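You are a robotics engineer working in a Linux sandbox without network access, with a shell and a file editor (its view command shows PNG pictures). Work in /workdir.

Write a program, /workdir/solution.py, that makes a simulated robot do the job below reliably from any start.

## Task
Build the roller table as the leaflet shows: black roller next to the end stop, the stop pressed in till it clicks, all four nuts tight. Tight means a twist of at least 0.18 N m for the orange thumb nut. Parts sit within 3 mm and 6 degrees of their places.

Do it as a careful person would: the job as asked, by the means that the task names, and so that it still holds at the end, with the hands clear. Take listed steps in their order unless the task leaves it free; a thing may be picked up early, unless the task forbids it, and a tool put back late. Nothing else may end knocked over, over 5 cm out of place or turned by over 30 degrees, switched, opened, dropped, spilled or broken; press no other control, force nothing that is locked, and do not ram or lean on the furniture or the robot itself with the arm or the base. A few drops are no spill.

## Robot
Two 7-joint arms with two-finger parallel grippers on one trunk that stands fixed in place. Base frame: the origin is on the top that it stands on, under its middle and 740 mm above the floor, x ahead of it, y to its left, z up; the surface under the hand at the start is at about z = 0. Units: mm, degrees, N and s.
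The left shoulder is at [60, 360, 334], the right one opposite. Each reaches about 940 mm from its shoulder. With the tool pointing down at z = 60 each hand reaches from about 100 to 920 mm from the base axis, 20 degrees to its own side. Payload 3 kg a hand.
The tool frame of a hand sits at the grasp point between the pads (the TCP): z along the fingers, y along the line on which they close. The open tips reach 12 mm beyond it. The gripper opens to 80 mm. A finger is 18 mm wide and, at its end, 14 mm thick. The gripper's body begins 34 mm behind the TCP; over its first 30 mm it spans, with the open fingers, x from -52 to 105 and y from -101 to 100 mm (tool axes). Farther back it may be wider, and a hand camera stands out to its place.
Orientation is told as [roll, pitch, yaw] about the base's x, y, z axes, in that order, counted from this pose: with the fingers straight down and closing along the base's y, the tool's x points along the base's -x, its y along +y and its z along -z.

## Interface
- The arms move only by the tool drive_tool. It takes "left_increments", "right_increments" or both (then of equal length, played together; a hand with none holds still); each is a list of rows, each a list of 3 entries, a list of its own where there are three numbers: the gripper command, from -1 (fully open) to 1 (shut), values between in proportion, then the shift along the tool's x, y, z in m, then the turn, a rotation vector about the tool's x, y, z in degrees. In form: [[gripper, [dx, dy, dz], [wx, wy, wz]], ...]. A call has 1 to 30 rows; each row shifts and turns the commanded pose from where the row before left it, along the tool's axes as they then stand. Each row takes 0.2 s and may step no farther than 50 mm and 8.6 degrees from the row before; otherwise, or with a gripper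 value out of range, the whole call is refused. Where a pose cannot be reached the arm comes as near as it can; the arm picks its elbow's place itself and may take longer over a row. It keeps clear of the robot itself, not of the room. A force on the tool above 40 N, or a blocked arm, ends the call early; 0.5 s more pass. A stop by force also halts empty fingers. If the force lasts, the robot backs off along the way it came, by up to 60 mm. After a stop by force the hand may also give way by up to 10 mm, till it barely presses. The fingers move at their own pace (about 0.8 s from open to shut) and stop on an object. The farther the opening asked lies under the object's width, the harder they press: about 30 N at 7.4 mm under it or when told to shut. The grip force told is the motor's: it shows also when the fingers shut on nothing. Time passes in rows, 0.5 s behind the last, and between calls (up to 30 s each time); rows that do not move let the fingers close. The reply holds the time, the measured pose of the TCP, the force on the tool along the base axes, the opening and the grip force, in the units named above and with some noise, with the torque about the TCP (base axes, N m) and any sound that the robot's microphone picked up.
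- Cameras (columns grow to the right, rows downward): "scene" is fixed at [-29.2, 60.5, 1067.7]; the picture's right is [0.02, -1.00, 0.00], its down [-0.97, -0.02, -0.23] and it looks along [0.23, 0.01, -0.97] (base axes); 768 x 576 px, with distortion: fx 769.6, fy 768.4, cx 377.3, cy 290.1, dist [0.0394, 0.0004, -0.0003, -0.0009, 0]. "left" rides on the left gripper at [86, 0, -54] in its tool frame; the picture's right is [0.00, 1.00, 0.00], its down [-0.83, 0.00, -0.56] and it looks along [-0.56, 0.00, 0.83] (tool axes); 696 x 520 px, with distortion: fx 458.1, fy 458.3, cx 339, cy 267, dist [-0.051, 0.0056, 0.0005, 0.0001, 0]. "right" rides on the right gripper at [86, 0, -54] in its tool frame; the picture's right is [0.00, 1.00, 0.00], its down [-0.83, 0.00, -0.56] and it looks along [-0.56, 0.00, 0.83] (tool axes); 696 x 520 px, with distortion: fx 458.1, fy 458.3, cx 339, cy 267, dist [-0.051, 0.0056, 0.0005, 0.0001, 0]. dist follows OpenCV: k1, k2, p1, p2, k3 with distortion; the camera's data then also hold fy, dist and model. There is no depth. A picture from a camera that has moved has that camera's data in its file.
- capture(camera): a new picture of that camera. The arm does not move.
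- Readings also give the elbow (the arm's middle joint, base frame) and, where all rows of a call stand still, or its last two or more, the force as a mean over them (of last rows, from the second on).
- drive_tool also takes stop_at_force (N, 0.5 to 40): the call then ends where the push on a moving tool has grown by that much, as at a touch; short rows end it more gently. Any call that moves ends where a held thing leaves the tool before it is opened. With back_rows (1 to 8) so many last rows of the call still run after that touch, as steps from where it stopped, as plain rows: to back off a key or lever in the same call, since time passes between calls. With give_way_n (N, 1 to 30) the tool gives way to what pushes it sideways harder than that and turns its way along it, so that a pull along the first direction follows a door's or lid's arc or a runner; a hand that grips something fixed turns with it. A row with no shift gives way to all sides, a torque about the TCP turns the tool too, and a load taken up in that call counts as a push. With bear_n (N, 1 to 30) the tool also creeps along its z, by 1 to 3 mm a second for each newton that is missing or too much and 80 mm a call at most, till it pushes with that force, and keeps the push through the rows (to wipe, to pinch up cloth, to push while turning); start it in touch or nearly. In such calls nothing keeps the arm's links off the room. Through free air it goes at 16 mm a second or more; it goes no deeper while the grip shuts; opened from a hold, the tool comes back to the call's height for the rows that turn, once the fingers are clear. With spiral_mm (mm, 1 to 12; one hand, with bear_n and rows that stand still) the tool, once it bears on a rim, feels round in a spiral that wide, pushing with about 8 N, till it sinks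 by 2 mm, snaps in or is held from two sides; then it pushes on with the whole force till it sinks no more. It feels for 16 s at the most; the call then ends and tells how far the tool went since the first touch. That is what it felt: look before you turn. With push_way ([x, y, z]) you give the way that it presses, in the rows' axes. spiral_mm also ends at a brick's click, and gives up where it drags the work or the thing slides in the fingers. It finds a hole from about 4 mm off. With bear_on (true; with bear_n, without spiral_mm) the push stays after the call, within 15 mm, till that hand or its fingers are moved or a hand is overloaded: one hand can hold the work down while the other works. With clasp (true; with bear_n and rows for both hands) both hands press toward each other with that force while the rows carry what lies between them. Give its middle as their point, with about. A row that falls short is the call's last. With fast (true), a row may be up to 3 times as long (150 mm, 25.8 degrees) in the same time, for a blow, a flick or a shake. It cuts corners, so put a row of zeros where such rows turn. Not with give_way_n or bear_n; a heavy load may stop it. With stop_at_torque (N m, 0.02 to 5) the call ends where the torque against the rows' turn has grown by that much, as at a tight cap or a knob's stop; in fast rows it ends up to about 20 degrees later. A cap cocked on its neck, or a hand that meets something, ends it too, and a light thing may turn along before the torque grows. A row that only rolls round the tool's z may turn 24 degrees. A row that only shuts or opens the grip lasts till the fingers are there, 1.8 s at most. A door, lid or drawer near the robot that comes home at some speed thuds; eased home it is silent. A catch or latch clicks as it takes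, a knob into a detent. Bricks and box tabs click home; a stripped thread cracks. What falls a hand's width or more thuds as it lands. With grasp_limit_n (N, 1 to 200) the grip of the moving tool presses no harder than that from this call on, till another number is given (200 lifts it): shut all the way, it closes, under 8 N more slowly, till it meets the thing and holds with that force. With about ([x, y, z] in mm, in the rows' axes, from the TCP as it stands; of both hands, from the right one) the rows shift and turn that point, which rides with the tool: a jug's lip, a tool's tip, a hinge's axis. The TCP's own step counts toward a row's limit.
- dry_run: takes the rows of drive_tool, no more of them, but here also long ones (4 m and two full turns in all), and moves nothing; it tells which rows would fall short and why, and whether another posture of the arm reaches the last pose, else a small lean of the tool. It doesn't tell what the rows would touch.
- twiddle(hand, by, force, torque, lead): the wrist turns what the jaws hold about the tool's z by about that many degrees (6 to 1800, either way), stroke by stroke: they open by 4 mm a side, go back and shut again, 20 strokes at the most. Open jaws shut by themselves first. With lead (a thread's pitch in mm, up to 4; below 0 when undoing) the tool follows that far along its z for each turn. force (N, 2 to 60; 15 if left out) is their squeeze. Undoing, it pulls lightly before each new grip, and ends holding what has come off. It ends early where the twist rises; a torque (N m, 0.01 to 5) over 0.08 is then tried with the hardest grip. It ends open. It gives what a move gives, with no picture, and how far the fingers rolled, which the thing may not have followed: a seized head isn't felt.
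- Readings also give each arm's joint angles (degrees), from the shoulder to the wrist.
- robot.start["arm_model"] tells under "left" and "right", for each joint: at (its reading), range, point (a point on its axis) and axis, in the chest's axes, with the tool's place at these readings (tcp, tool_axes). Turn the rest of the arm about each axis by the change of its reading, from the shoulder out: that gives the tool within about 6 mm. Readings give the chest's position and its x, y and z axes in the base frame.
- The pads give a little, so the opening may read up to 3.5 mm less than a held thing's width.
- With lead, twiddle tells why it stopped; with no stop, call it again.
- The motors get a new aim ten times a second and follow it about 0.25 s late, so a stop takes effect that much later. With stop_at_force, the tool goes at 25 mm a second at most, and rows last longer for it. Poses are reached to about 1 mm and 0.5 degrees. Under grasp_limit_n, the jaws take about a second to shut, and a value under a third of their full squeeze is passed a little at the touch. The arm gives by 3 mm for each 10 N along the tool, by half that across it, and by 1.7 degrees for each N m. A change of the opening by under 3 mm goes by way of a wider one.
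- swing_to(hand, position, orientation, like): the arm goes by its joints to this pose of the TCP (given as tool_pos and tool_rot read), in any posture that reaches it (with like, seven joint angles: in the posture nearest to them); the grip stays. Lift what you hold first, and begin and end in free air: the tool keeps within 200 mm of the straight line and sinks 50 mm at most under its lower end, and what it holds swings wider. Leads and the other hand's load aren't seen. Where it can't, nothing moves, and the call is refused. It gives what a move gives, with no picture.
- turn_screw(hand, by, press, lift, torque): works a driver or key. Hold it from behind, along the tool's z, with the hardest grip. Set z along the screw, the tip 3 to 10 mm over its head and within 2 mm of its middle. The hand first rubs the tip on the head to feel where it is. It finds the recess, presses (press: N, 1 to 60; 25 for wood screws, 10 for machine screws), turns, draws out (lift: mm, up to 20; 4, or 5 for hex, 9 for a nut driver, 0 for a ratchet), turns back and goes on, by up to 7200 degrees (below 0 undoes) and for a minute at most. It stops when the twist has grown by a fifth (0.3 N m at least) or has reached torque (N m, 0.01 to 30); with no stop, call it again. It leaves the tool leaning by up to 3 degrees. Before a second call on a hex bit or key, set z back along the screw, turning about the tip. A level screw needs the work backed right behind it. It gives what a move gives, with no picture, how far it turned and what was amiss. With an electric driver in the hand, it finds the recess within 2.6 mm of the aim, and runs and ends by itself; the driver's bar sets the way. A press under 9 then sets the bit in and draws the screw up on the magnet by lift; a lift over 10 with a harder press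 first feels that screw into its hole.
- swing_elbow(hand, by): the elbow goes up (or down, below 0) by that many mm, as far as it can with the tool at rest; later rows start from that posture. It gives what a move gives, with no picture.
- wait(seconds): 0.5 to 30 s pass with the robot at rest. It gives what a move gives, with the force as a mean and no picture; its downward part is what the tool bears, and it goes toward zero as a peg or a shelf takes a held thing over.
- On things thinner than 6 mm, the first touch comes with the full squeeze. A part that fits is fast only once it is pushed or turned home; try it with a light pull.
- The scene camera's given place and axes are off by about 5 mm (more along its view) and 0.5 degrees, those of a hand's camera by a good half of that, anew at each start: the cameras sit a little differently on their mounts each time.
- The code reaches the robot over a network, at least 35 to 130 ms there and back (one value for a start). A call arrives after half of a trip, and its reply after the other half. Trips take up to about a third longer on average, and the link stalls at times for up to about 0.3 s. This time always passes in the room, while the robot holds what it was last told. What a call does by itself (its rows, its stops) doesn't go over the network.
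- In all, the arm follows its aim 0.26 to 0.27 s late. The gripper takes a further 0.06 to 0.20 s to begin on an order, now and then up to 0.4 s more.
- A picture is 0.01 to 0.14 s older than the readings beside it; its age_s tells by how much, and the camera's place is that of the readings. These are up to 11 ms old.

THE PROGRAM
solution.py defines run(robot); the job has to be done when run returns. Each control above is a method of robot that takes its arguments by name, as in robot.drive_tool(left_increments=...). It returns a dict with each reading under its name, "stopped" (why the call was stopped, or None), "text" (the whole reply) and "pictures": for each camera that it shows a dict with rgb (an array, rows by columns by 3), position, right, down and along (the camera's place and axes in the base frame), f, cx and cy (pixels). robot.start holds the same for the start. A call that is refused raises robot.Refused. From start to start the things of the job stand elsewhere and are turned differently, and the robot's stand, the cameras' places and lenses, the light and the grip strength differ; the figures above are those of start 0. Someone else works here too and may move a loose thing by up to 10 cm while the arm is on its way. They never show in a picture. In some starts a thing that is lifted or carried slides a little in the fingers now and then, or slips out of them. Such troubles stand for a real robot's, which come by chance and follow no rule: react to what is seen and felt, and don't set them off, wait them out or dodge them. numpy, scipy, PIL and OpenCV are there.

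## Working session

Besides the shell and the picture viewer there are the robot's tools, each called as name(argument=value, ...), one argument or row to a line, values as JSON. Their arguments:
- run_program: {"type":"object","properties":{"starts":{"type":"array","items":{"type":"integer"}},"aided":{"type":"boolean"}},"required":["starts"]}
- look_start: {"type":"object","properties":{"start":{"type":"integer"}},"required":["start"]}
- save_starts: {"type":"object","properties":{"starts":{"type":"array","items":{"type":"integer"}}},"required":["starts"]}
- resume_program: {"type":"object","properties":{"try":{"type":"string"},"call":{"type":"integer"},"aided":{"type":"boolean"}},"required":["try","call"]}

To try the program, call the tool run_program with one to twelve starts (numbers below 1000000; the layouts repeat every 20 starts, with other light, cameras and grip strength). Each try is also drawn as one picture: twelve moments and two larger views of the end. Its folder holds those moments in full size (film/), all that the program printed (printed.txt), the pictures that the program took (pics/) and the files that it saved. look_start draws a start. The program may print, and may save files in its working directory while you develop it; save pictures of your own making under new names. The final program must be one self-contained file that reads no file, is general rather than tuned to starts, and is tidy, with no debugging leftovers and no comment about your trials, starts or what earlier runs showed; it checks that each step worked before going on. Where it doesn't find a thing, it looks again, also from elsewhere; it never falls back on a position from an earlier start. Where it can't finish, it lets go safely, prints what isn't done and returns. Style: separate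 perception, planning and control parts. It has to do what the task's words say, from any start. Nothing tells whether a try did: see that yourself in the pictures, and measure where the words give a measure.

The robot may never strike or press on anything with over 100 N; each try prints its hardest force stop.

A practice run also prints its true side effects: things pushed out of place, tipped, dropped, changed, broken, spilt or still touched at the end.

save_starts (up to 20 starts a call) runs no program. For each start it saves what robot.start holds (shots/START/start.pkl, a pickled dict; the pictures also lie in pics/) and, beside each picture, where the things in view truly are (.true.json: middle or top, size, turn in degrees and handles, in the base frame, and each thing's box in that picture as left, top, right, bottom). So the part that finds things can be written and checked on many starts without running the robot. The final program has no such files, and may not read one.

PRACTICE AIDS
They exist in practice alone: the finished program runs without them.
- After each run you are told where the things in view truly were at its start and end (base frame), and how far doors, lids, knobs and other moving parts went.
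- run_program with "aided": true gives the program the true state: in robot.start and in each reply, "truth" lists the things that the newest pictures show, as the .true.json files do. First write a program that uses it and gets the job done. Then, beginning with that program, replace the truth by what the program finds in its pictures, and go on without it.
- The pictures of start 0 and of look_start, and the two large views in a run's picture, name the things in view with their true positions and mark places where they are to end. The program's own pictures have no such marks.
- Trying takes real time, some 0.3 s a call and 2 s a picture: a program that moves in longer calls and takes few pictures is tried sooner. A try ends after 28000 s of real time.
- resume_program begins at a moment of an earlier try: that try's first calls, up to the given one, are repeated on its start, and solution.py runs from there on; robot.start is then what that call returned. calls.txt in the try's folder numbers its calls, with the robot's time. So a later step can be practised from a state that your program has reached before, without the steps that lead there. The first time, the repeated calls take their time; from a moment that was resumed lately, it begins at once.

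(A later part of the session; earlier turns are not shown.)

```bash
cd /workdir; wc -l src/*.py; awk 'length>120' src/*.py; python -m pyflakes src/*.py 2>&1 | head -5; cat src/p1_base.py src/p2_shapes.py
```

```text
    92 src/p1_base.py
   260 src/p2_shapes.py
   610 src/p3_see.py
   437 src/p4_plan.py
   148 src/p5_control.py
   443 src/p6_job.py
  1990 total
python3.13: No module named pyflakes
"""Builds the roller table: end stop, black roller, five silver rollers, two rails, four nuts.

The file has five parts: geometry, the things' shapes, perception, planning and control,
followed by the job itself.  Lengths are in mm and angles in degrees; a pose is a 4 x 4 matrix.
"""
import contextlib
import copy
import functools
import itertools
import re
from dataclasses import dataclass, replace

import cv2
import numpy as np
from scipy import ndimage
from scipy.optimize import least_squares
from scipy.spatial.transform import Rotation

# ======================================================================================
# Geometry
# ======================================================================================

X, Y, Z = np.eye(3)
inv = np.linalg.inv
norm = np.linalg.norm


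def turn(axis, degrees):
    return cv2.Rodrigues(np.radians(degrees) * np.asarray(axis, float))[0]


def pose(position=(0, 0, 0), rotation=None):
    result = np.eye(4)
    result[:3, 3] = position
    if rotation is not None:
        result[:3, :3] = rotation
    return result


def at(x, y, z, yaw=0.0):
    return pose((x, y, z), turn(Z, yaw))


def spin(axis, degrees):
    return pose(rotation=turn(axis, degrees))


def apply(place, points):
    return np.asarray(points) @ place[:3, :3].T + place[:3, 3]


def nudged(place, change):
    """The pose shifted along and turned about its own axes by six numbers."""
    return place @ pose(change[:3], turn(change[3:], 1))


def change_between(a, b):
    """The six numbers that nudge pose a to pose b."""
    step = inv(a) @ b
    return np.r_[step[:3, 3], Rotation.from_matrix(step[:3, :3]).as_rotvec(degrees=True)]


def raised(place, height):
    return pose(height * Z) @ place


def yaw_of(place):
    return np.degrees(np.arctan2(place[1, 0], place[0, 0]))


def unit(vectors):
    return vectors / np.maximum(norm(vectors, axis=-1, keepdims=True), 1e-9)


def wrapped(angle):
    return (angle + 180) % 360 - 180


def sights_blocked(eye, points, blocks, grow):
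    """Tells for each point whether the way from the eye to it passes through a block."""
    way = points - eye
    way = np.where(np.abs(way) < 1e-9, 1e-9, way)[:, None]
    a, b = (blocks[:, 0] - grow - eye) / way, (blocks[:, 1] + grow - eye) / way
    enter, leave = np.minimum(a, b).max(2), np.maximum(a, b).min(2)
    return ((enter < leave) & (enter < 1) & (leave > 0)).any(1)


def gaps_to(points, blocks):
    """Each point's distance from the nearest block."""
    outside = np.maximum(blocks[:, 0] - points[:, None], points[:, None] - blocks[:, 1])
    return (norm(np.maximum(outside, 0), axis=2) + np.minimum(outside.max(2), 0)).min(1)


# ======================================================================================
# Shapes.  Each thing has x along its length and z up; the fingers close along its y.
# ======================================================================================

class Shape:
    """A thing's edges, round sides and bulk, in its own axes."""

    def __init__(self, name, paint=None, rest=0.0, width=0.0):
        self.name, self.paint, self.kind = name, paint, self
        self.rest = rest                    # height of the origin over what the thing lies on
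        self.width = width                  # between the fingers
        self.edges = np.zeros((0, 4, 3))    # point, tangent and the normals of both faces
        self.soft = np.zeros(0, bool)       # a soft edge shows only against what lies behind it
        self.blocks = np.zeros((0, 2, 3))   # lowest and highest corner
        self.drums = []                     # axis number, from, to, radius, middle
        self.skin = np.zeros((0, 2, 3))     # point and normal where the paint shows
        self.lean = np.eye(4)               # takes points into the axes of the blocks and drums
        self.likes = [np.eye(4), spin(Z, 180)]      # turns that leave it looking the same
        self.round = None                   # the axis about which it is round

    def radius(self):
        """How far the thing reaches from its origin at the most."""
        drums = [norm(middle) + np.hypot(max(-start, end), radius) for _, start, end, radius, middle in self.drums]
        return max([*drums, *norm(np.abs(self.blocks).max(1), axis=1)]) + norm(self.lean[:3, 3])

    def turned(self, axis, degrees, width):
        """The same thing turned in its axes, to be gripped in another way."""
        shape, rotation = copy.copy(self), spin(unit(axis), degrees)
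        shape.width, shape.lean = width, inv(rotation)
        shape.edges, shape.skin = apply(rotation, self.edges), apply(rotation, self.skin)
        return shape

    def add_edge(self, points, tangents, one_face, other_face, soft=False):
        rows = np.stack(np.broadcast_arrays(points, tangents, one_face, other_face), axis=1)
        self.edges, self.soft = np.concatenate([self.edges, rows]), np.r_[self.soft, [soft] * len(rows)]

    def line(self, a, b, one_face, other_face=None, step=4.0, soft=False):
        a, b = np.array(a, float), np.array(b, float)
        count = max(2, int(norm(b - a) / step))
        points = a + np.outer((np.arange(count) + 1) / (count + 1), b - a)
        self.add_edge(points, unit(b - a), one_face, one_face if other_face is None else other_face, soft)

    def ring(self, middle, cap, radius, count, slopes=(0, 0), soft=False):
        """A circle round the axis cap, between two faces whose normals slope away from that axis."""
        first = np.roll(cap, 1)
        angles = 2 * np.pi * (np.arange(count) + 0.5) / count
        out = np.outer(np.cos(angles), first) + np.outer(np.sin(angles), np.cross(cap, first))
        faces = [np.cos(slope) * cap + np.sin(slope) * out for slope in np.radians(slopes)]
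        self.add_edge(middle + radius * out, np.cross(cap, out), *faces, soft)

    def bevel(self, middle, cap, radius, width, count):
        """The bevelled end of a round thing."""
        self.ring(middle, cap, radius - width, count, (0, 45), soft=True)
        self.ring(middle - width * cap, cap, radius, count, (45, 90), soft=True)

    def block(self, low, high):
        self.blocks = np.concatenate([self.blocks, [np.sort([low, high], axis=0)]])

    def drum(self, axis, start, end, radius, middle=(0, 0, 0)):
        self.drums.append((axis, start, end, radius, np.array(middle, float)))

    def painted(self, points, normals):
        rows = np.stack(np.broadcast_arrays(np.array(points, float), normals), axis=1)
        self.skin = np.concatenate([self.skin, rows])

    def cuboid(self, half, step, bevel=0.5):
        half, axes = np.array(half, float), np.eye(3)
        self.block(bevel - half, half - bevel)
        self.likes += [spin(X, 180), spin(Y, 180)]
        for i, s, t in itertools.product(range(3), (-1, 1), (-1, 1)):
            a, b = s * axes[i - 1], t * axes[i - 2]
            for face, middle in ((a, (a + b) * half - bevel * b), (b, (a + b) * half - bevel * a)):
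                self.line(middle - half * axes[i], middle + half * axes[i], face, unit(a + b),
                          min(step, half[i] / 3), soft=True)
            self.painted([a * half + 0.4 * b * half + k * half * axes[i] for k in (-0.5, 0, 0.5)], a)

    def outline(self, eye):
        """Points and tangents of all edges and round sides that show from the eye."""
        points, tangents, one_face, other_face = self.edges.transpose(1, 0, 2)
        sight = unit(eye - points)
        least, most = np.sort([(sight * one_face).sum(1), (sight * other_face).sum(1)], axis=0)
        shown = np.where(self.soft, (least < 0) & (most > 0), most > 0.1)
        points, tangents, back = [points[shown]], [tangents[shown]], inv(self.lean)
        for axis, start, end, radius, middle in self.drums:
            along = np.eye(3)[axis]
            away = (apply(self.lean, eye) - middle) * (1 - along)
            share = radius / max(norm(away), 1e-6)
            if share < 0.6:
                steps = np.linspace(start, end, max(3, int((end - start) / 2.5)) + 2)[1:-1]
                for side in (-1, 1):
                    out = share * unit(away) + side * np.sqrt(1 - share ** 2) * np.cross(along, unit(away))
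                    points.append(apply(back, middle + radius * out + np.outer(steps, along)))
                    tangents.append(np.tile(back[:3, axis], (len(steps), 1)))
        points, tangents = np.vstack(points), np.vstack(tangents)
        shown = ~self.hides(eye, points, -0.35)
        return points[shown], tangents[shown]

    def hides(self, eye, points, grow):
        """Tells for each point whether this thing, grown all round, covers it from the eye."""
        eye, points, hidden = apply(self.lean, eye), apply(self.lean, points), np.zeros(len(points), bool)
        if len(self.blocks):
            hidden |= sights_blocked(eye, points, self.blocks, grow)
        way = points - eye
        for axis, start, end, radius, middle in self.drums:
            across = 1 - np.eye(3)[axis]
            offset, flat = (eye - middle) * across, way * across
            square = np.maximum((flat ** 2).sum(1), 1e-9)
            nearest = -(flat @ offset) / square
            half = np.sqrt(np.maximum(nearest ** 2 - (offset @ offset - (radius + grow) ** 2) / square, 0))
            ends = (np.array([[start - grow], [end + grow]]) - eye[axis]) / (way[:, axis] + 1e-9)
            enter, leave = np.maximum(nearest - half, ends.min(0)), np.minimum(nearest + half, ends.max(0))
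            hidden |= (enter < leave) & (enter < 1) & (leave > 0)
        return hidden

    def gaps(self, points):
        """Each point's distance from the thing."""
        points = apply(self.lean, points)
        gaps = gaps_to(points, self.blocks) if len(self.blocks) else np.full(len(points), np.inf)
        for axis, start, end, radius, middle in self.drums:
            beside = norm((points - middle) * (1 - np.eye(3)[axis]), axis=1) - radius
            beyond = np.maximum(start - points[:, axis], points[:, axis] - end)
            outside = np.hypot(np.maximum(beside, 0), np.maximum(beyond, 0))
            gaps = np.minimum(gaps, outside + np.minimum(np.maximum(beside, beyond), 0))
        return gaps


SLOTS = (100, 60, 20, -20, -60, -100)       # along the frame, the first next to the end stop
STUD_X, STUD_Y, STUD_TOP = 80, 44, 71
WALL_TOP, RAIL_TOP, SOCKET_X = 50, 62, 142
BOARD_TOP, RAIL_ON_BOARD = 8, 66
COLUMN = 100.7                              # of the leaflet's print


def frame_shape():
    shape = Shape("frame", "green")
    shape.block((-131.5, -62.5, 0), (158.5, 62.5, 14))
    shape.block((SOCKET_X - 10.4, -27.4, 0), (SOCKET_X + 10.4, 27.4, 43))
    shape.line((-131.5, -34, 14), (-131.5, 34, 14), Z, -X)
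    slots = np.sort(SLOTS)
    for s in (-1, 1):
        shape.block((-126, s * 44.6, 0), (157, s * 54, WALL_TOP))
        shape.block((-126, s * 35, 0), (157, s * 54, 37.3))
        shape.line((-126, s * 54, WALL_TOP), (157, s * 54, WALL_TOP), Z, s * Y, 6)
        shape.line((-126, s * 54, 14), (157, s * 54, 14), s * Y, step=9)
        shape.line((-126, s * 35, 14), (125, s * 35, 14), -s * Y, step=9)
        shape.line((-131.5, s * 62.5, 3), (158.5, s * 62.5, 3), s * Y, step=12)
        for a, b in zip(np.r_[-126, slots + 6.2], np.r_[slots - 6.2, 157]):
            shape.block((a, s * 35, 0), (b, s * 54, WALL_TOP))
            shape.line((a, s * 35, WALL_TOP), (b, s * 35, WALL_TOP), Z, -s * Y)
        for x in slots:
            shape.line((x - 4, s * 44.6, WALL_TOP), (x + 4, s * 44.6, WALL_TOP), Z, -s * Y)
            for k in (-1, 1):
                shape.line((x + k * 6.2, s * 35, WALL_TOP), (x + k * 6.2, s * 44.6, WALL_TOP), Z, step=3)
                shape.line((x + k * 4.4, s * 35, 48.2), (x + k * 4.4, s * 44.6, 48.2), unit(Z - k * X), step=3)
                shape.line((x + k * 4.4, s * 35, 37.3), (x + k * 4.4, s * 35, 48.2), -s * Y, step=3)
        for k, x in ((-1, -126), (1, 157)):
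            shape.line((x, s * 35, WALL_TOP), (x, s * 54, WALL_TOP), Z, k * X, 2.5)
            shape.line((x, s * 54, 14), (x, s * 54, WALL_TOP), s * Y, k * X)
            shape.line((x, s * 35, 14), (x, s * 35, WALL_TOP), -s * Y, k * X, 6)
            shape.drum(2, WALL_TOP, STUD_TOP - 1, 3, (k * STUD_X, s * STUD_Y, 0))
        shape.line((SOCKET_X + s * 10.4, -27.4, 44), (SOCKET_X + s * 10.4, 27.4, 44), Z, s * X)
        shape.line((SOCKET_X - 8, s * 27.4, 44), (SOCKET_X + 8, s * 27.4, 44), Z, s * Y)
        shape.painted([(SOCKET_X + s * 9, y, 44) for y in (-20, -10, 0, 10, 20)], Z)
    return shape


def roller_shape(paint):
    shape = Shape(paint + " roller", paint, rest=13.3, width=25)
    shape.round = X
    shape.drum(0, -31.8, 31.8, 12.5)
    for s in (-1, 1):
        shape.drum(0, *sorted((s * 33, s * 42.3)), 4)
        shape.bevel(s * 33 * X, s * X, 12.5, 1.2, 48)
        shape.bevel(s * 43.35 * X, s * X, 4, 1.05, 28)
        shape.ring(s * 33.2 * X, s * X, 9.05, 32)
    for out in (turn(X, angle) @ Z for angle in range(0, 360, 30)):
        shape.painted([12.5 * out + x * X for x in (-24, -12, 0, 12, 24)], out)
    return shape


def stop_shape():
    shape = Shape("end stop", "pink", rest=25, width=12)
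    shape.cuboid((23, 6, 25), 3)
    return shape


def rail_shape():
    shape = Shape("rail", "purple", rest=6, width=18)
    shape.cuboid((120, 9, 6), 5)
    for x, z in itertools.product((-STUD_X, STUD_X), (-1, 1)):
        shape.ring(x * X + 6 * z * Z, z * Z, 3.9, 20)
        shape.painted([(x + beside, 0, 6 * z) for beside in (-12, 12)], z * Z)
    return shape


def nut_shape():
    shape = Shape("nut", "orange", rest=10, width=25.5)
    shape.round, shape.likes = Z, [spin(Z, angle) for angle in range(0, 360, 15)]
    shape.drum(2, -5, 5, 12.8)
    shape.drum(2, -10, -5, 7)
    shape.ring(5 * Z, Z, 12.8, 48, (0, 90))
    shape.ring(-5 * Z, -Z, 12.8, 48, (0, 90))
    shape.ring(-10 * Z, -Z, 7, 30, (0, 90))
    shape.ring(5 * Z, Z, 3.4, 20)
    shape.ring(-10 * Z, -Z, 3.4, 20)
    for out in (turn(Z, angle) @ X for angle in range(0, 360, 30)):
        shape.painted([9 * out + 5 * Z], Z)
        shape.painted([10 * out - 5 * Z], -Z)
        shape.painted([12.6 * out], out)
    return shape


def leaflet_shape():
    """An A3 sheet that leans back on its stand; the origin is under the middle of its foot."""
    shape = Shape("leaflet")
    sheet = pose(4 * Z, turn(X, 60))
    shape.lean = inv(sheet)
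    shape.block((-210, 0, -160), (210, 297, 0))
    for x, low, high in ((-210, 0, 297), (210, 0, 297), (106, 47, 85), (196, 47, 85),
                         *((COLUMN * column, 8, 270) for column in range(-2, 3))):
        shape.line(*apply(sheet, [(x, low, 0), (x, high, 0)]), sheet[:3, 2], step=6)
    for y, left, right in ((0, -210, 210), (139, -201, 201), (47, 106, 196), (85, 106, 196)):
        shape.line(*apply(sheet, [(left, y, 0), (right, y, 0)]), sheet[:3, 2], step=6)
    return shape


def post_shape(radius):
    """The foot of an arm, or the stand between the arms."""
    shape = Shape("post")
    shape.drum(2, 0, 420, radius)
    shape.drum(2, 0, 40, 80)
    return shape


def plain_shape(name, *blocks):
    shape = Shape(name)
    for low, high in blocks:
        shape.block(low, high)
    return shape


BOARD = plain_shape("board", ((-135, -85, -8), (135, 85, 0)))
CRADLE = plain_shape("cradle", ((-20, -14, 0), (20, 14, 8)))        # under a roller
POCKET = plain_shape("pocket", ((-28, -10, 0), (28, 10, 9)))        # round the end stop's foot
BOUNDS = plain_shape("bounds of the workplace", ((680, -2000, 0), (2000, 2000, 280)),
                     ((725, -2000, 0), (2000, 2000, 2000)), ((-2000, 725, 0), (2000, 2000, 2000)))
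FRAME, STOP, RAIL, NUT = frame_shape(), stop_shape(), rail_shape(), nut_shape()
BLACK, SILVER = roller_shape("black"), roller_shape("silver")
LEAFLET, FOOT, STAND = leaflet_shape(), post_shape(75), post_shape(28)

ROLLERS = BLACK, SILVER

# The leaflet's steps: each part with its pose in the frame's axes.
STEPS = [(STOP, at(SOCKET_X, 0, 55, 90)),
         *((SILVER if i else BLACK, at(x, 0, 41.3, 90)) for i, x in enumerate(SLOTS)),
         *((RAIL, at(0, y, WALL_TOP + RAIL.rest)) for y in (STUD_Y, -STUD_Y)),
         *((NUT, at(x, y, RAIL_TOP + NUT.rest)) for y in (STUD_Y, -STUD_Y) for x in (STUD_X, -STUD_X))]
THREAD = 5.6    # a nut stands this much over its seat when its thread begins to take
```

```bash
cd /workdir; cat src/p5_control.py
```

```text
# ======================================================================================
# Control
# ======================================================================================

class Mishap(Exception):
    """A step went wrong in a way that a fresh look may mend."""


class Link:
    """The robot, its latest readings and what it has heard."""

    def __init__(self, robot):
        self.robot, self.readings, self.sounds = robot, robot.start, set()

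    def call(self, name, **arguments):
        try:
            self.readings = getattr(self.robot, name)(**arguments)
        except self.robot.Refused as refusal:
            raise Mishap(f"the robot refused a move: {refusal}") from refusal
        for line in re.findall("heard:.*", self.readings["text"]):
            self.sounds.update(re.findall(r"\w+", line))
        return self.readings

    def heard(self, sound):
        """Tells whether a sound has come since it was last asked for."""
        came = sound in self.sounds
        self.sounds.discard(sound)
        return came


class Arm:
    """One arm with its gripper and camera."""

    def __init__(self, link, side):
        self.link, self.side = link, side
        self.linkage, self.camera = Linkage(link.readings, side), Camera()
        self.opening = 80.0     # asked of the fingers
        self.load = None        # the held part, in the tool's axes
        self.gripped = None     # its pose there when the fingers shut on it
        self.aim = self.tool    # the commanded pose, which the joints reach only in small jumps

    def reading(self, name):
        return np.array(self.link.readings[f"{self.side}_{name}"], float)

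    @property
    def tool(self):
        rotation = Rotation.from_euler("xyz", self.reading("tool_rot"), degrees=True).as_matrix()
        return pose(self.reading("tool_pos"), rotation @ DOWN)

    @property
    def gap(self):
        return float(self.reading("finger_gap"))

    @property
    def carried(self):
        """The held part in the base's axes."""
        return Thing(self.load.shape, self.tool @ self.load.place)

    @property
    def twist(self):
        """The torque with which the tool turns what it holds about its z."""
        return -self.reading("ft_torque") @ self.tool[:3, 2]

    def outline(self, opening=0.0):
        """Points on the hand and its load, in the tool's axes."""
        load = [self.load.points] if self.load else []
        return np.vstack([PALM, finger_points(max(self.gap, opening)), *load])

    def grips(self, shape):
        """Tells whether the fingers are as far apart as a good grip on the shape has them."""
        return shape.width - 3.5 < self.gap < shape.width + 1.2

    def look(self):
        picture = self.link.robot.capture(camera=self.side)["pictures"][self.side]
        return View(picture, self.camera, self.tool, self.gap)

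    def row(self, change=(0, 0, 0, 0, 0, 0)):
        return [1 - self.opening / 40, [float(v) / 1000 for v in change[:3]], [float(v) for v in change[3:]]]

    def rows_through(self, poses, step=45.0, angle=8.4):
        stops = [self.aim]
        for goal in poses:
            stops += between(stops[-1], goal, step, angle)
        return [self.row(change_between(a, b)) for a, b in zip(stops, stops[1:])]

    def rolls(self, angle, step):
        count = int(np.ceil(abs(angle) / step))
        return [self.row((0, 0, 0, 0, 0, angle / count)) for _ in range(count)]

    def drive(self, rows, **options):
        """Plays rows; tells whether they ran to their end."""
        for first in range(0, len(rows), 30):
            batch = rows[first:first + 30]
            stopped = self.link.call("drive_tool", **{f"{self.side}_increments": batch}, **options)["stopped"]
            for _, shift, rotation in batch:
                self.aim = nudged(self.aim, np.r_[1000 * np.array(shift), rotation])
            error = change_between(self.aim, self.tool)
            on_course = not stopped and "bear_n" not in options and norm(error) <= 2
            self.aim = nudged(self.aim, 0.35 * error) if on_course else self.tool
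            if stopped:
                return False
        return True

    def follow(self, poses, step=45.0, **options):
        """Goes through poses in free air."""
        arrived = self.drive(self.rows_through(poses, step) + [self.row()], **options)
        if 2.5 < norm(change_between(self.tool, poses[-1])) < (np.inf if arrived else 4):
            arrived = self.drive(self.rows_through(poses[-1:], step) + [self.row()], **options)
        if self.load and self.gap < 4:
            lost, self.load = self.load, None
            raise Mishap(f"the {lost.shape.name} slipped out of the fingers")
        if norm(change_between(self.tool, poses[-1])) > (6 if arrived else 2.5):
            raise Mishap(f"the {self.side} hand was stopped on its way")

    def can_follow(self, poses):
        """Asks the robot whether the arm gets through these poses clear of itself."""
        stops = [self.aim, *poses]
        rows = [self.row(change_between(a, b)) for a, b in zip(stops, stops[1:])]
        try:
            verdict = self.link.robot.dry_run(**{f"{self.side}_increments": rows})
        except self.link.robot.Refused:
            return False
        return f"{self.side} hand would fall short" not in verdict["text"]

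    def lower(self, start, depth, step, force):
        """Goes straight down from a pose close by till it is pushed back; tells whether that happened."""
        return not self.drive(self.rows_through([start, raised(start, -depth)], step), stop_at_force=force)

    def bear(self, force, rows=None, **options):
        """Pushes straight down with a force, standing still or through some rows."""
        self.drive(rows or [self.row()] * 5, bear_n=force, push_way=(-self.tool[2, :3]).tolist(), **options)

    def set_fingers(self, opening):
        self.opening = opening
        self.drive([self.row()])

    def let_go(self, opening):
        self.load = None
        self.set_fingers(opening)

    def take_posture(self, joints):
        """Turns the joints to other angles for the same pose of the tool, unless the robot refuses."""
        with contextlib.suppress(Mishap):
            self.link.call("swing_to", hand=self.side, position=self.reading("tool_pos").tolist(),
                           orientation=self.reading("tool_rot").tolist(), like=joints.tolist())
        self.aim = self.tool
```

```bash
cd /workdir; cat src/p6_job.py
```

```text
# ======================================================================================
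# The job
# ======================================================================================

HIGH = 340                                  # the hands are over everything at this height
INSIDE = 500                                # nearer than this they can swing about within the workplace's bounds
PARKS = {"left": (380, 540), "right": (380, -540)}
LOOKOUTS = {"left": [(350, 450), (350, 130), (350, 290), (450, 540), (280, 200), (470, 200)],
            "right": [(350, -170), (350, 130), (350, -20), (400, -420), (280, -100), (470, -100)]}
TIGHT, AMPLE = 0.23, 0.3                    # N m: safely more than the task asks, and where to stop
FREE_TURN, FULL_TURN = 1850, 3600           # a nut is still loose after the first, surely home after the second
TRIES = 8


def lookout(x, y):
    return pose((x, y, HIGH), turn(Y, CAMERA_TILT) @ DOWN)


class Builder:
    """Carries out the leaflet's steps."""

    def __init__(self, robot):
        self.link = Link(robot)
        self.arms = {side: Arm(self.link, side) for side in PARKS}
        self.scene = Scene([arm.linkage.shoulder for arm in self.arms.values()])
        self.planner = Planner(self.scene, {side: arm.linkage for side, arm in self.arms.items()})
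        self.transfer = None    # the one under way

    # ---- moving about

    def travel(self, arm, goal, opening=None):
        self.ease_posture(arm)
        route = self.planner.route(arm.side, arm.tool, goal, arm.outline(opening or 0))
        if route is None and arm.tool[2, 3] < HIGH - 60:
            arm.drive(arm.rows_through([raised(arm.aim, 60)], 10))
            route = self.planner.route(arm.side, arm.tool, goal, arm.outline(opening or 0))
        if route is None:
            raise Mishap(f"the {arm.side} hand has no clear way")
        if opening:
            arm.opening = opening
        arm.follow(route)
        if self.ease_posture(arm):
            arm.follow([goal])

    def ease_posture(self, arm):
        """Brings the elbow back up if the arm has wound itself out of the planned posture; tells whether it did."""
        joints, wanted = arm.reading("joint angles"), arm.linkage.solve(arm.tool)
        eased = (abs(joints[2]) > 32 and arm.linkage.slack(wanted) > 2
                 and min(self.planner.room(tool, arm.outline()) for tool in arm.linkage.arc(joints, wanted)) > 15)
        if eased:
            arm.take_posture(wanted)
        return eased

    def park(self, arm):
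        if norm(arm.tool[:2, 3] - PARKS[arm.side]) > 20:
            self.travel(arm, lookout(*PARKS[arm.side]))

    def take_turn(self, side):
        """Parks the other arm and returns this one."""
        for arm in self.arms.values():
            if arm.side != side:
                self.park(arm)
        return self.arms[side]

    # ---- looking

    def look_down(self, side, x, y):
        arm = self.take_turn(side)
        self.travel(arm, lookout(x, y), 80)
        return arm.look()

    def survey(self):
        """Finds the frame, the leaflet and the parts, and calibrates both cameras."""
        for arm in self.arms.values():
            above = raised(arm.tool, HIGH - arm.tool[2, 3])
            arm.follow([above, pose(min(0, INSIDE - above[0, 3]) * X) @ above])
        views = [view for side in self.arms for view in self.get_bearings(side)]
        self.scene.leaflet = find_leaflet(views, [self.scene.frame], self.scene.leaflet)
        for view in sorted(views, key=lambda view: -norm(view.tool[:2, 3] - self.scene.frame.middle[:2])):
            self.scene.add_parts(view)
        for side, places in LOOKOUTS.items():
            for place in places[2:]:
                if self.scene.missing():
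                    self.scene.add_parts(self.look_down(side, *place))

    def get_bearings(self, side):
        """Looks from above till the frame shows, then calibrates this arm's camera on it."""
        arm, scene = self.arms[side], self.scene
        views = [self.look_down(side, *LOOKOUTS[side][0])]
        for x, y in LOOKOUTS[side][1:]:
            views.append(self.look_down(side, x, y))
            frame = find_frame(views[-1])
            if frame is None:
                continue
            scene.frame = Thing(FRAME, frame)
            scene.leaflet = scene.leaflet or find_leaflet(views, [scene.frame])
            if scene.leaflet is None:
                continue
            close_views = [views[-1]]
            for tool in self.planner.frame_views(side):
                self.travel(arm, tool)
                close_views.append(arm.look())
            frame = calibrate(arm.camera, close_views, frame)
            if frame is not None:
                scene.frame.place = frame
                return views
        raise Mishap(f"the {side} camera did not find the frame and the leaflet")

    def search(self, near):
        """Takes stock from above, first over a given point, and looks closely wherever a missing part may lie."""
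        scene = self.scene
        for side in sorted(LOOKOUTS, key=lambda side: norm(self.arms[side].tool[:2, 3] - near[:2])):
            for place in sorted(LOOKOUTS[side], key=lambda place: norm(place - near[:2] - (80, 0))):
                view = self.look_down(side, *place)
                scene.take_stock(view)
                for shape in scene.missing():
                    for seed in suspects(view, shape, scene.things()):
                        if shape in scene.missing():
                            self.inspect(Thing(shape, seed), view)
                if not scene.missing():
                    return

    def inspect(self, guess, view):
        """Looks from several sides at a part that a view seems to show, and notes how it lies."""
        sights = {side: self.planner.part_views(side, guess.middle) for side in self.planner.sides(guess)}
        side = max(sights, key=lambda side: len(sights[side]) - norm(self.arms[side].tool[:3, 3] - guess.middle) / 500)
        arm, views = self.take_turn(side), [view]
        self.scene.loose.append(guess)
        for tool in sights[side]:
            with contextlib.suppress(Mishap):
                self.travel(arm, tool, 80)
                views.append(arm.look())
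        self.scene.loose.remove(guess)
        part = find_stray(guess.shape, guess.place, views, self.scene.things()) if len(views) > 1 else None
        self.scene.loose += [part] if part else []

    # ---- planning a step

    def first_workable(self, transfers, base):
        """The first of these transfers that has clear ways and that the robot agrees to."""
        for transfer in transfers[:12]:
            part, side, hold, grasp = transfer.part, transfer.side, transfer.hold, transfer.grasp
            arm, home = self.take_turn(side), base @ transfer.seat @ transfer.grip
            self.ease_posture(arm)
            load = np.vstack([PALM, finger_points(hold.shape.width), Thing(hold.shape, inv(transfer.grip)).points])
            there = self.planner.route(side, arm.tool, backed(grasp, STANDOFF), arm.outline(hold.opening))
            back = self.planner.route(side, lifted(grasp, part), hovering(home, part.shape), load, part)
            threading = part.shape is NUT and base is not TABLE
            last = screwed(home, (base @ transfer.seat)[:3, 3], np.linspace(0, 0.7 * FIRST_TURN, 1 + 3 * threading))
            if there and back and arm.can_follow([*thinned(there), grasp, *thinned(back), *last]):
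                return transfer
        return None

    def choose(self, seat):
        """A transfer of a loose part, a fallen one first, to its seat; sets parts down anew till one can go."""
        for _ in range(5):
            frame = self.scene.frame.place
            goal = apply(frame, seat.place[:3, 3])
            parts = sorted(self.scene.parts(seat.shape), key=lambda part: norm(part.middle - goal))
            for astray in (True, False):
                group = [part for part in parts if part.astray == astray]
                for part in group:
                    transfer = self.first_workable(self.planner.to_seat(part, seat.place), frame)
                    if transfer:
                        return transfer
                if any(self.relay(part, seat.place) for part in group):
                    break
            else:
                break
        raise Mishap(f"no {seat.shape.name} can be reached")

    # ---- handling a part

    def relay(self, part, seat):
        """Sets a part down where it can be taken up better; tells whether there was such a place."""
        ways = (self.first_workable(transfers, TABLE) for transfers in self.planner.relays(part, seat))
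        transfer = next(filter(None, ways), None)
        if transfer is None:
            return False
        arm = self.fetch(transfer)
        laid = self.put_down(arm, transfer.seat)
        if laid.shape is RAIL and abs(laid.place[2, 2]) < 0.5:
            self.topple(arm, laid)
        self.back_off(arm)
        if part.sided:
            self.scene.loose.append(replace(part, place=laid.place @ transfer.hold.shape.lean @ inv(transfer.stance)))
        elif part.astray:
            self.inspect(laid, arm.look())
        else:
            self.scene.loose.append(laid)
        return True

    def fetch(self, transfer):
        """Takes up the part; returns the arm that holds it."""
        arm, part, hold = self.arms[transfer.side], transfer.part, transfer.hold
        self.travel(arm, backed(transfer.grasp, STANDOFF), hold.opening)
        if not self.scene.refit(part, arm.look(), 6):
            raise Mishap(f"the {part.shape.name} is no longer where it was")
        self.scene.loose.remove(part)
        grasp = transfer.grasp
        arm.follow([backed(grasp, 25), *between(backed(grasp, 12), grasp, 3)], step=5, stop_at_force=6)
        arm.set_fingers(0)
        if arm.grips(hold.shape):
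            slid = change_between(inv(transfer.grip), inv(arm.tool) @ part.place @ transfer.stance)
            arm.gripped = nudged(inv(transfer.grip), slid * ALONG_PADS)
            arm.load, self.transfer = Thing(hold.shape, arm.gripped), transfer
            arm.follow([lifted(arm.aim, part)], step=6)
        if not arm.grips(hold.shape):
            arm.let_go(hold.opening)
            raise Mishap(f"the fingers have no good hold on the {part.shape.name}")
        return arm

    def put_down(self, arm, place):
        """Lays the held part down gently and lets it go; returns it as it then lies."""
        self.travel(arm, raised(place, 24) @ inv(arm.load.place))
        seen = find_in_hand(arm.look(), arm.load.shape, arm.gripped)
        if self.planner.room(place @ inv(seen), PALM) > 2:
            arm.load.place = seen
        start = raised(place, 6) @ inv(arm.load.place)
        arm.follow([start])
        arm.lower(start, 6 + BOARD_TOP + 3, 1.5, 3)
        shape, place = arm.load.shape, pose((*arm.carried.middle[:2], place[2, 3]), place[:3, :3])
        arm.let_go(self.transfer.hold.opening)
        return Thing(shape.kind, place @ inv(shape.lean))

    def topple(self, arm, rail):
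        """Tips a rail that stands on its side between the open fingers over toward the robot, with a rising push."""
        way = -np.sign(arm.aim[0, 1]) * arm.aim[:3, 1]
        arm.follow([pose(across * way + up * Z) @ arm.aim for across, up in ((5.5, 3), (22, 12), (27, 12))], step=2)
        rail.place = at(*(rail.middle + 15 * way - 3 * Z), yaw_of(rail.place))

    def back_off(self, arm):
        """Draws the open fingers out: up along their pads, then backward."""
        across = arm.aim[:3, 1]
        above = pose(14 * unit(Z - across[2] * across)) @ arm.aim
        arm.follow([above, backed(above, 28)], step=7)

    def line_up(self, arm, place):
        """Brings the held part just over its place in the frame, by pictures that show both."""
        entry = INSERTIONS[arm.load.shape].entry
        beside = pose(-25 * np.sign(place[1, 3]) * Y) @ place if arm.load.shape is RAIL else place

        def over(spot, height):
            return raised(self.scene.frame.place @ spot, entry + height) @ inv(arm.load.place)

        for _ in range(4):
            self.travel(arm, over(beside, 9))
            if not arm.grips(arm.load.shape):
                raise Mishap(f"the {arm.load.shape.name} is askew in the fingers")
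            view = arm.look()
            arm.load.place = find_in_hand(view, arm.load.shape, arm.gripped)
            if not (self.scene.track_frame(view, arm.carried)
                    or any(self.scene.shows(part, view, arm.carried) for part in self.scene.built)):
                raise Mishap("the frame is no longer where it was")
            if norm((over(beside, 9) - arm.tool)[:2, 3]) < 4:
                arm.follow([over(place, 7), over(place, 5)], step=13)
                arm.follow([over(place, 3)])
                return over(place, 3)
        raise Mishap(f"the {arm.load.shape.name} cannot be lined up")

    def height_over(self, arm, place):
        return arm.carried.middle[2] - place[2, 3]

    def insert(self, arm, place):
        """Lowers the held part into its place, feeling for the way where it lands on a rim."""
        shape, insertion = arm.load.shape, INSERTIONS[arm.load.shape]
        lowest, highest = insertion.caught
        for failures in range(3):
            arm.lower(self.line_up(arm, place), insertion.entry + 12, 1.2, insertion.push)
            height, before = self.height_over(arm, place), np.inf
            while highest - 2 * failures <= height < before - 1.5:
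                arm.bear(4, spiral_mm=3.5)
                height, before = self.height_over(arm, place), height
            if lowest < height < highest and (shape is not NUT or self.start_thread(arm)):
                return
            arm.follow([raised(arm.aim, insertion.entry + 9 - self.height_over(arm, place))], step=5)
        raise Mishap(f"the {shape.name} does not go in")

    def push_till_click(self, arm):
        """Bears down harder and harder on the end stop; tells whether it clicked."""
        for force in (6, 10, 15, 22, 30):
            arm.bear(force)
            if self.link.heard("snap"):
                return True
        return False

    def start_thread(self, arm):
        """Turns the nut onto its stud under a light push; tells whether it then withstands a light pull."""
        arm.bear(4, arm.rows_through(screwed(arm.aim, arm.carried.middle, np.linspace(0, FIRST_TURN, 16)[1:])))
        before = arm.tool[2, 3]
        arm.drive(arm.rows_through([raised(arm.aim, 5)], 0.5), stop_at_force=7)
        return arm.tool[2, 3] < before + 1.5

    def build_in(self, seat):
        transfer = self.choose(seat)
        arm = self.fetch(transfer)
        self.insert(arm, transfer.seat)
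        seat.fast = self.push_till_click(arm) if seat.shape is STOP else seat.shape is not NUT
        seat.hand = arm.side, transfer.seat @ transfer.grip
        arm.let_go(INSERTIONS[seat.shape].release)
        self.back_off(arm)
        self.see_seated(arm, seat)

    def see_seated(self, arm, seat):
        """Makes sure that a part is in its seat, and follows the frame in the same picture."""
        view = arm.look()
        self.scene.track_frame(view, Thing(seat.shape, self.scene.frame.place @ seat.place))
        if not self.scene.check_seat(seat, view):
            raise Mishap(f"the {seat.shape.name} does not show in its place")

    def press_in(self, seat):
        """Pushes the end stop down with shut fingers till it clicks."""
        side, tool = seat.hand
        arm = self.take_turn(side)
        self.travel(arm, raised(self.scene.frame.place @ tool, 40), HOLDS[STOP][0].opening)
        self.see_seated(arm, seat)
        arm.set_fingers(1)
        start = raised(self.scene.frame.place @ tool, 28)
        arm.follow([start], step=8)
        seat.fast = arm.lower(start, 20, 1.2, 5) and self.push_till_click(arm)
        arm.follow([raised(arm.aim, 30)], step=8)
        if not seat.fast:
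            self.scene.note_upside_down(seat)
            raise Mishap("the end stop does not click this way up")

    # ---- tightening a nut

    def straddle(self, seat):
        """Brings open fingers round a started nut; returns the arm and the span of its strokes."""
        nearest = min(self.arms, key=lambda side: norm(self.arms[side].tool[:3, 3] - seat.part.middle))
        axis = apply(self.scene.frame.place, seat.place[:3, 3])
        grips = self.planner.turning_grips(axis)
        for span, side, first in sorted(grips, key=lambda grip: -min(grip[0], 240) * (1 + (grip[1] == nearest))):
            arm, over = self.take_turn(side), raised(first, 40)
            self.ease_posture(arm)
            route = self.planner.route(side, arm.tool, over, arm.outline(HOLDS[NUT][0].opening))
            if route and arm.can_follow([*thinned(route), *screwed(first, axis, np.linspace(0, span, 12))]):
                break
        else:
            raise Mishap("no hand has room to turn the nut")
        self.travel(arm, over, INSERTIONS[NUT].release)
        self.see_seated(arm, seat)
        first[:2, 3] = seat.part.middle[:2]
        arm.follow([raised(first, 25), raised(first, THREAD)], step=5, stop_at_force=6)
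        return arm, first, span

    def tighten(self, seat):
        """Runs a started nut down its stud, stroke by stroke, and pulls it tight."""
        arm, first, span = self.straddle(seat)
        turned = FIRST_TURN
        while not seat.fast:
            if turned > FULL_TURN:
                raise Mishap("the nut does not get tight")
            arm.set_fingers(0)
            if not arm.grips(NUT):
                raise Mishap("the fingers did not close well on the nut")
            quick = np.clip(FREE_TURN - turned, 0, span)
            slow = min(span - quick, 6 * (29 - np.ceil(quick / 24)))
            ran = arm.drive(arm.rolls(quick, 24) + arm.rolls(slow, 6), stop_at_torque=0.1)
            if not ran:
                seat.fast = self.pull_tight(arm, span - (yaw_of(first) - yaw_of(arm.aim) + 10) % 360 + 10)
            ahead = (yaw_of(first) - yaw_of(arm.aim) + 10) % 360 - 10
            turned += ahead
            arm.opening = INSERTIONS[NUT].release
            if not seat.fast:
                arm.drive([arm.row()] + arm.rolls(-ahead, 24))
                arm.follow([raised(first, max(0, THREAD - turned / 360))])
        arm.set_fingers(INSERTIONS[NUT].release)
        self.back_off(arm)

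    def pull_tight(self, arm, room):
        """Turns on in small steps while the twist grows; tells whether the nut is tight."""
        twists, best = [0, 0], 0
        while best < AMPLE and 3 * (len(twists) - 1) <= min(room, 60):
            arm.drive(arm.rolls(3, 1.5))
            twists.append(arm.twist)
            best = max(best, np.mean(twists[-3:]))
        return best > TIGHT

    # ---- the whole job

    def free_hands(self):
        """Puts back what a hand still holds, and draws the fingers out of the work."""
        for arm in self.arms.values():
            if arm.load:
                self.put_down(arm, self.transfer.part.place @ self.transfer.stance)
            elif arm.tool[2, 3] < 110:
                arm.set_fingers(min(80, max(arm.gap + 4, arm.opening)))
            if arm.tool[2, 3] < 110:
                self.back_off(arm)

    def recover(self):
        """Frees the hands and looks at everything afresh."""
        self.free_hands()
        self.search(min(self.arms.values(), key=lambda arm: arm.tool[2, 3]).tool[:3, 3])

    def next_seat(self):
        if self.link.heard("pop"):
            self.scene.seats[0].fast = False
        return self.scene.next_seat()

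    def build(self):
        surveyed = troubled = False
        while seat := self.next_seat():
            try:
                if not surveyed:
                    self.survey()
                    surveyed, troubled = True, bool(self.scene.missing())
                elif troubled:
                    troubled = False
                    self.recover()
                elif seat.part and seat.shape is NUT:
                    self.tighten(seat)
                elif seat.part and seat.shape is STOP:
                    self.press_in(seat)
                else:
                    self.build_in(seat)
            except Mishap as mishap:
                print(f"{seat.shape.name}: {mishap}")
                troubled, seat.mishaps = True, seat.mishaps + 1
                if seat.mishaps >= TRIES:
                    raise

    def finish(self):
        try:
            self.free_hands()
            for arm in self.arms.values():
                self.park(arm)
        except Mishap as mishap:
            print(f"Could not draw back: {mishap}")


def run(robot):
    builder = Builder(robot)
    try:
        builder.build()
    except Mishap as mishap:
        print(f"Giving up: {mishap}")
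    builder.finish()
    undone = [seat.shape.name for seat in builder.scene.seats if not (seat.part and seat.fast)]
    print("Not done: " + ", ".join(undone) if undone else "The roller table is built.")
```

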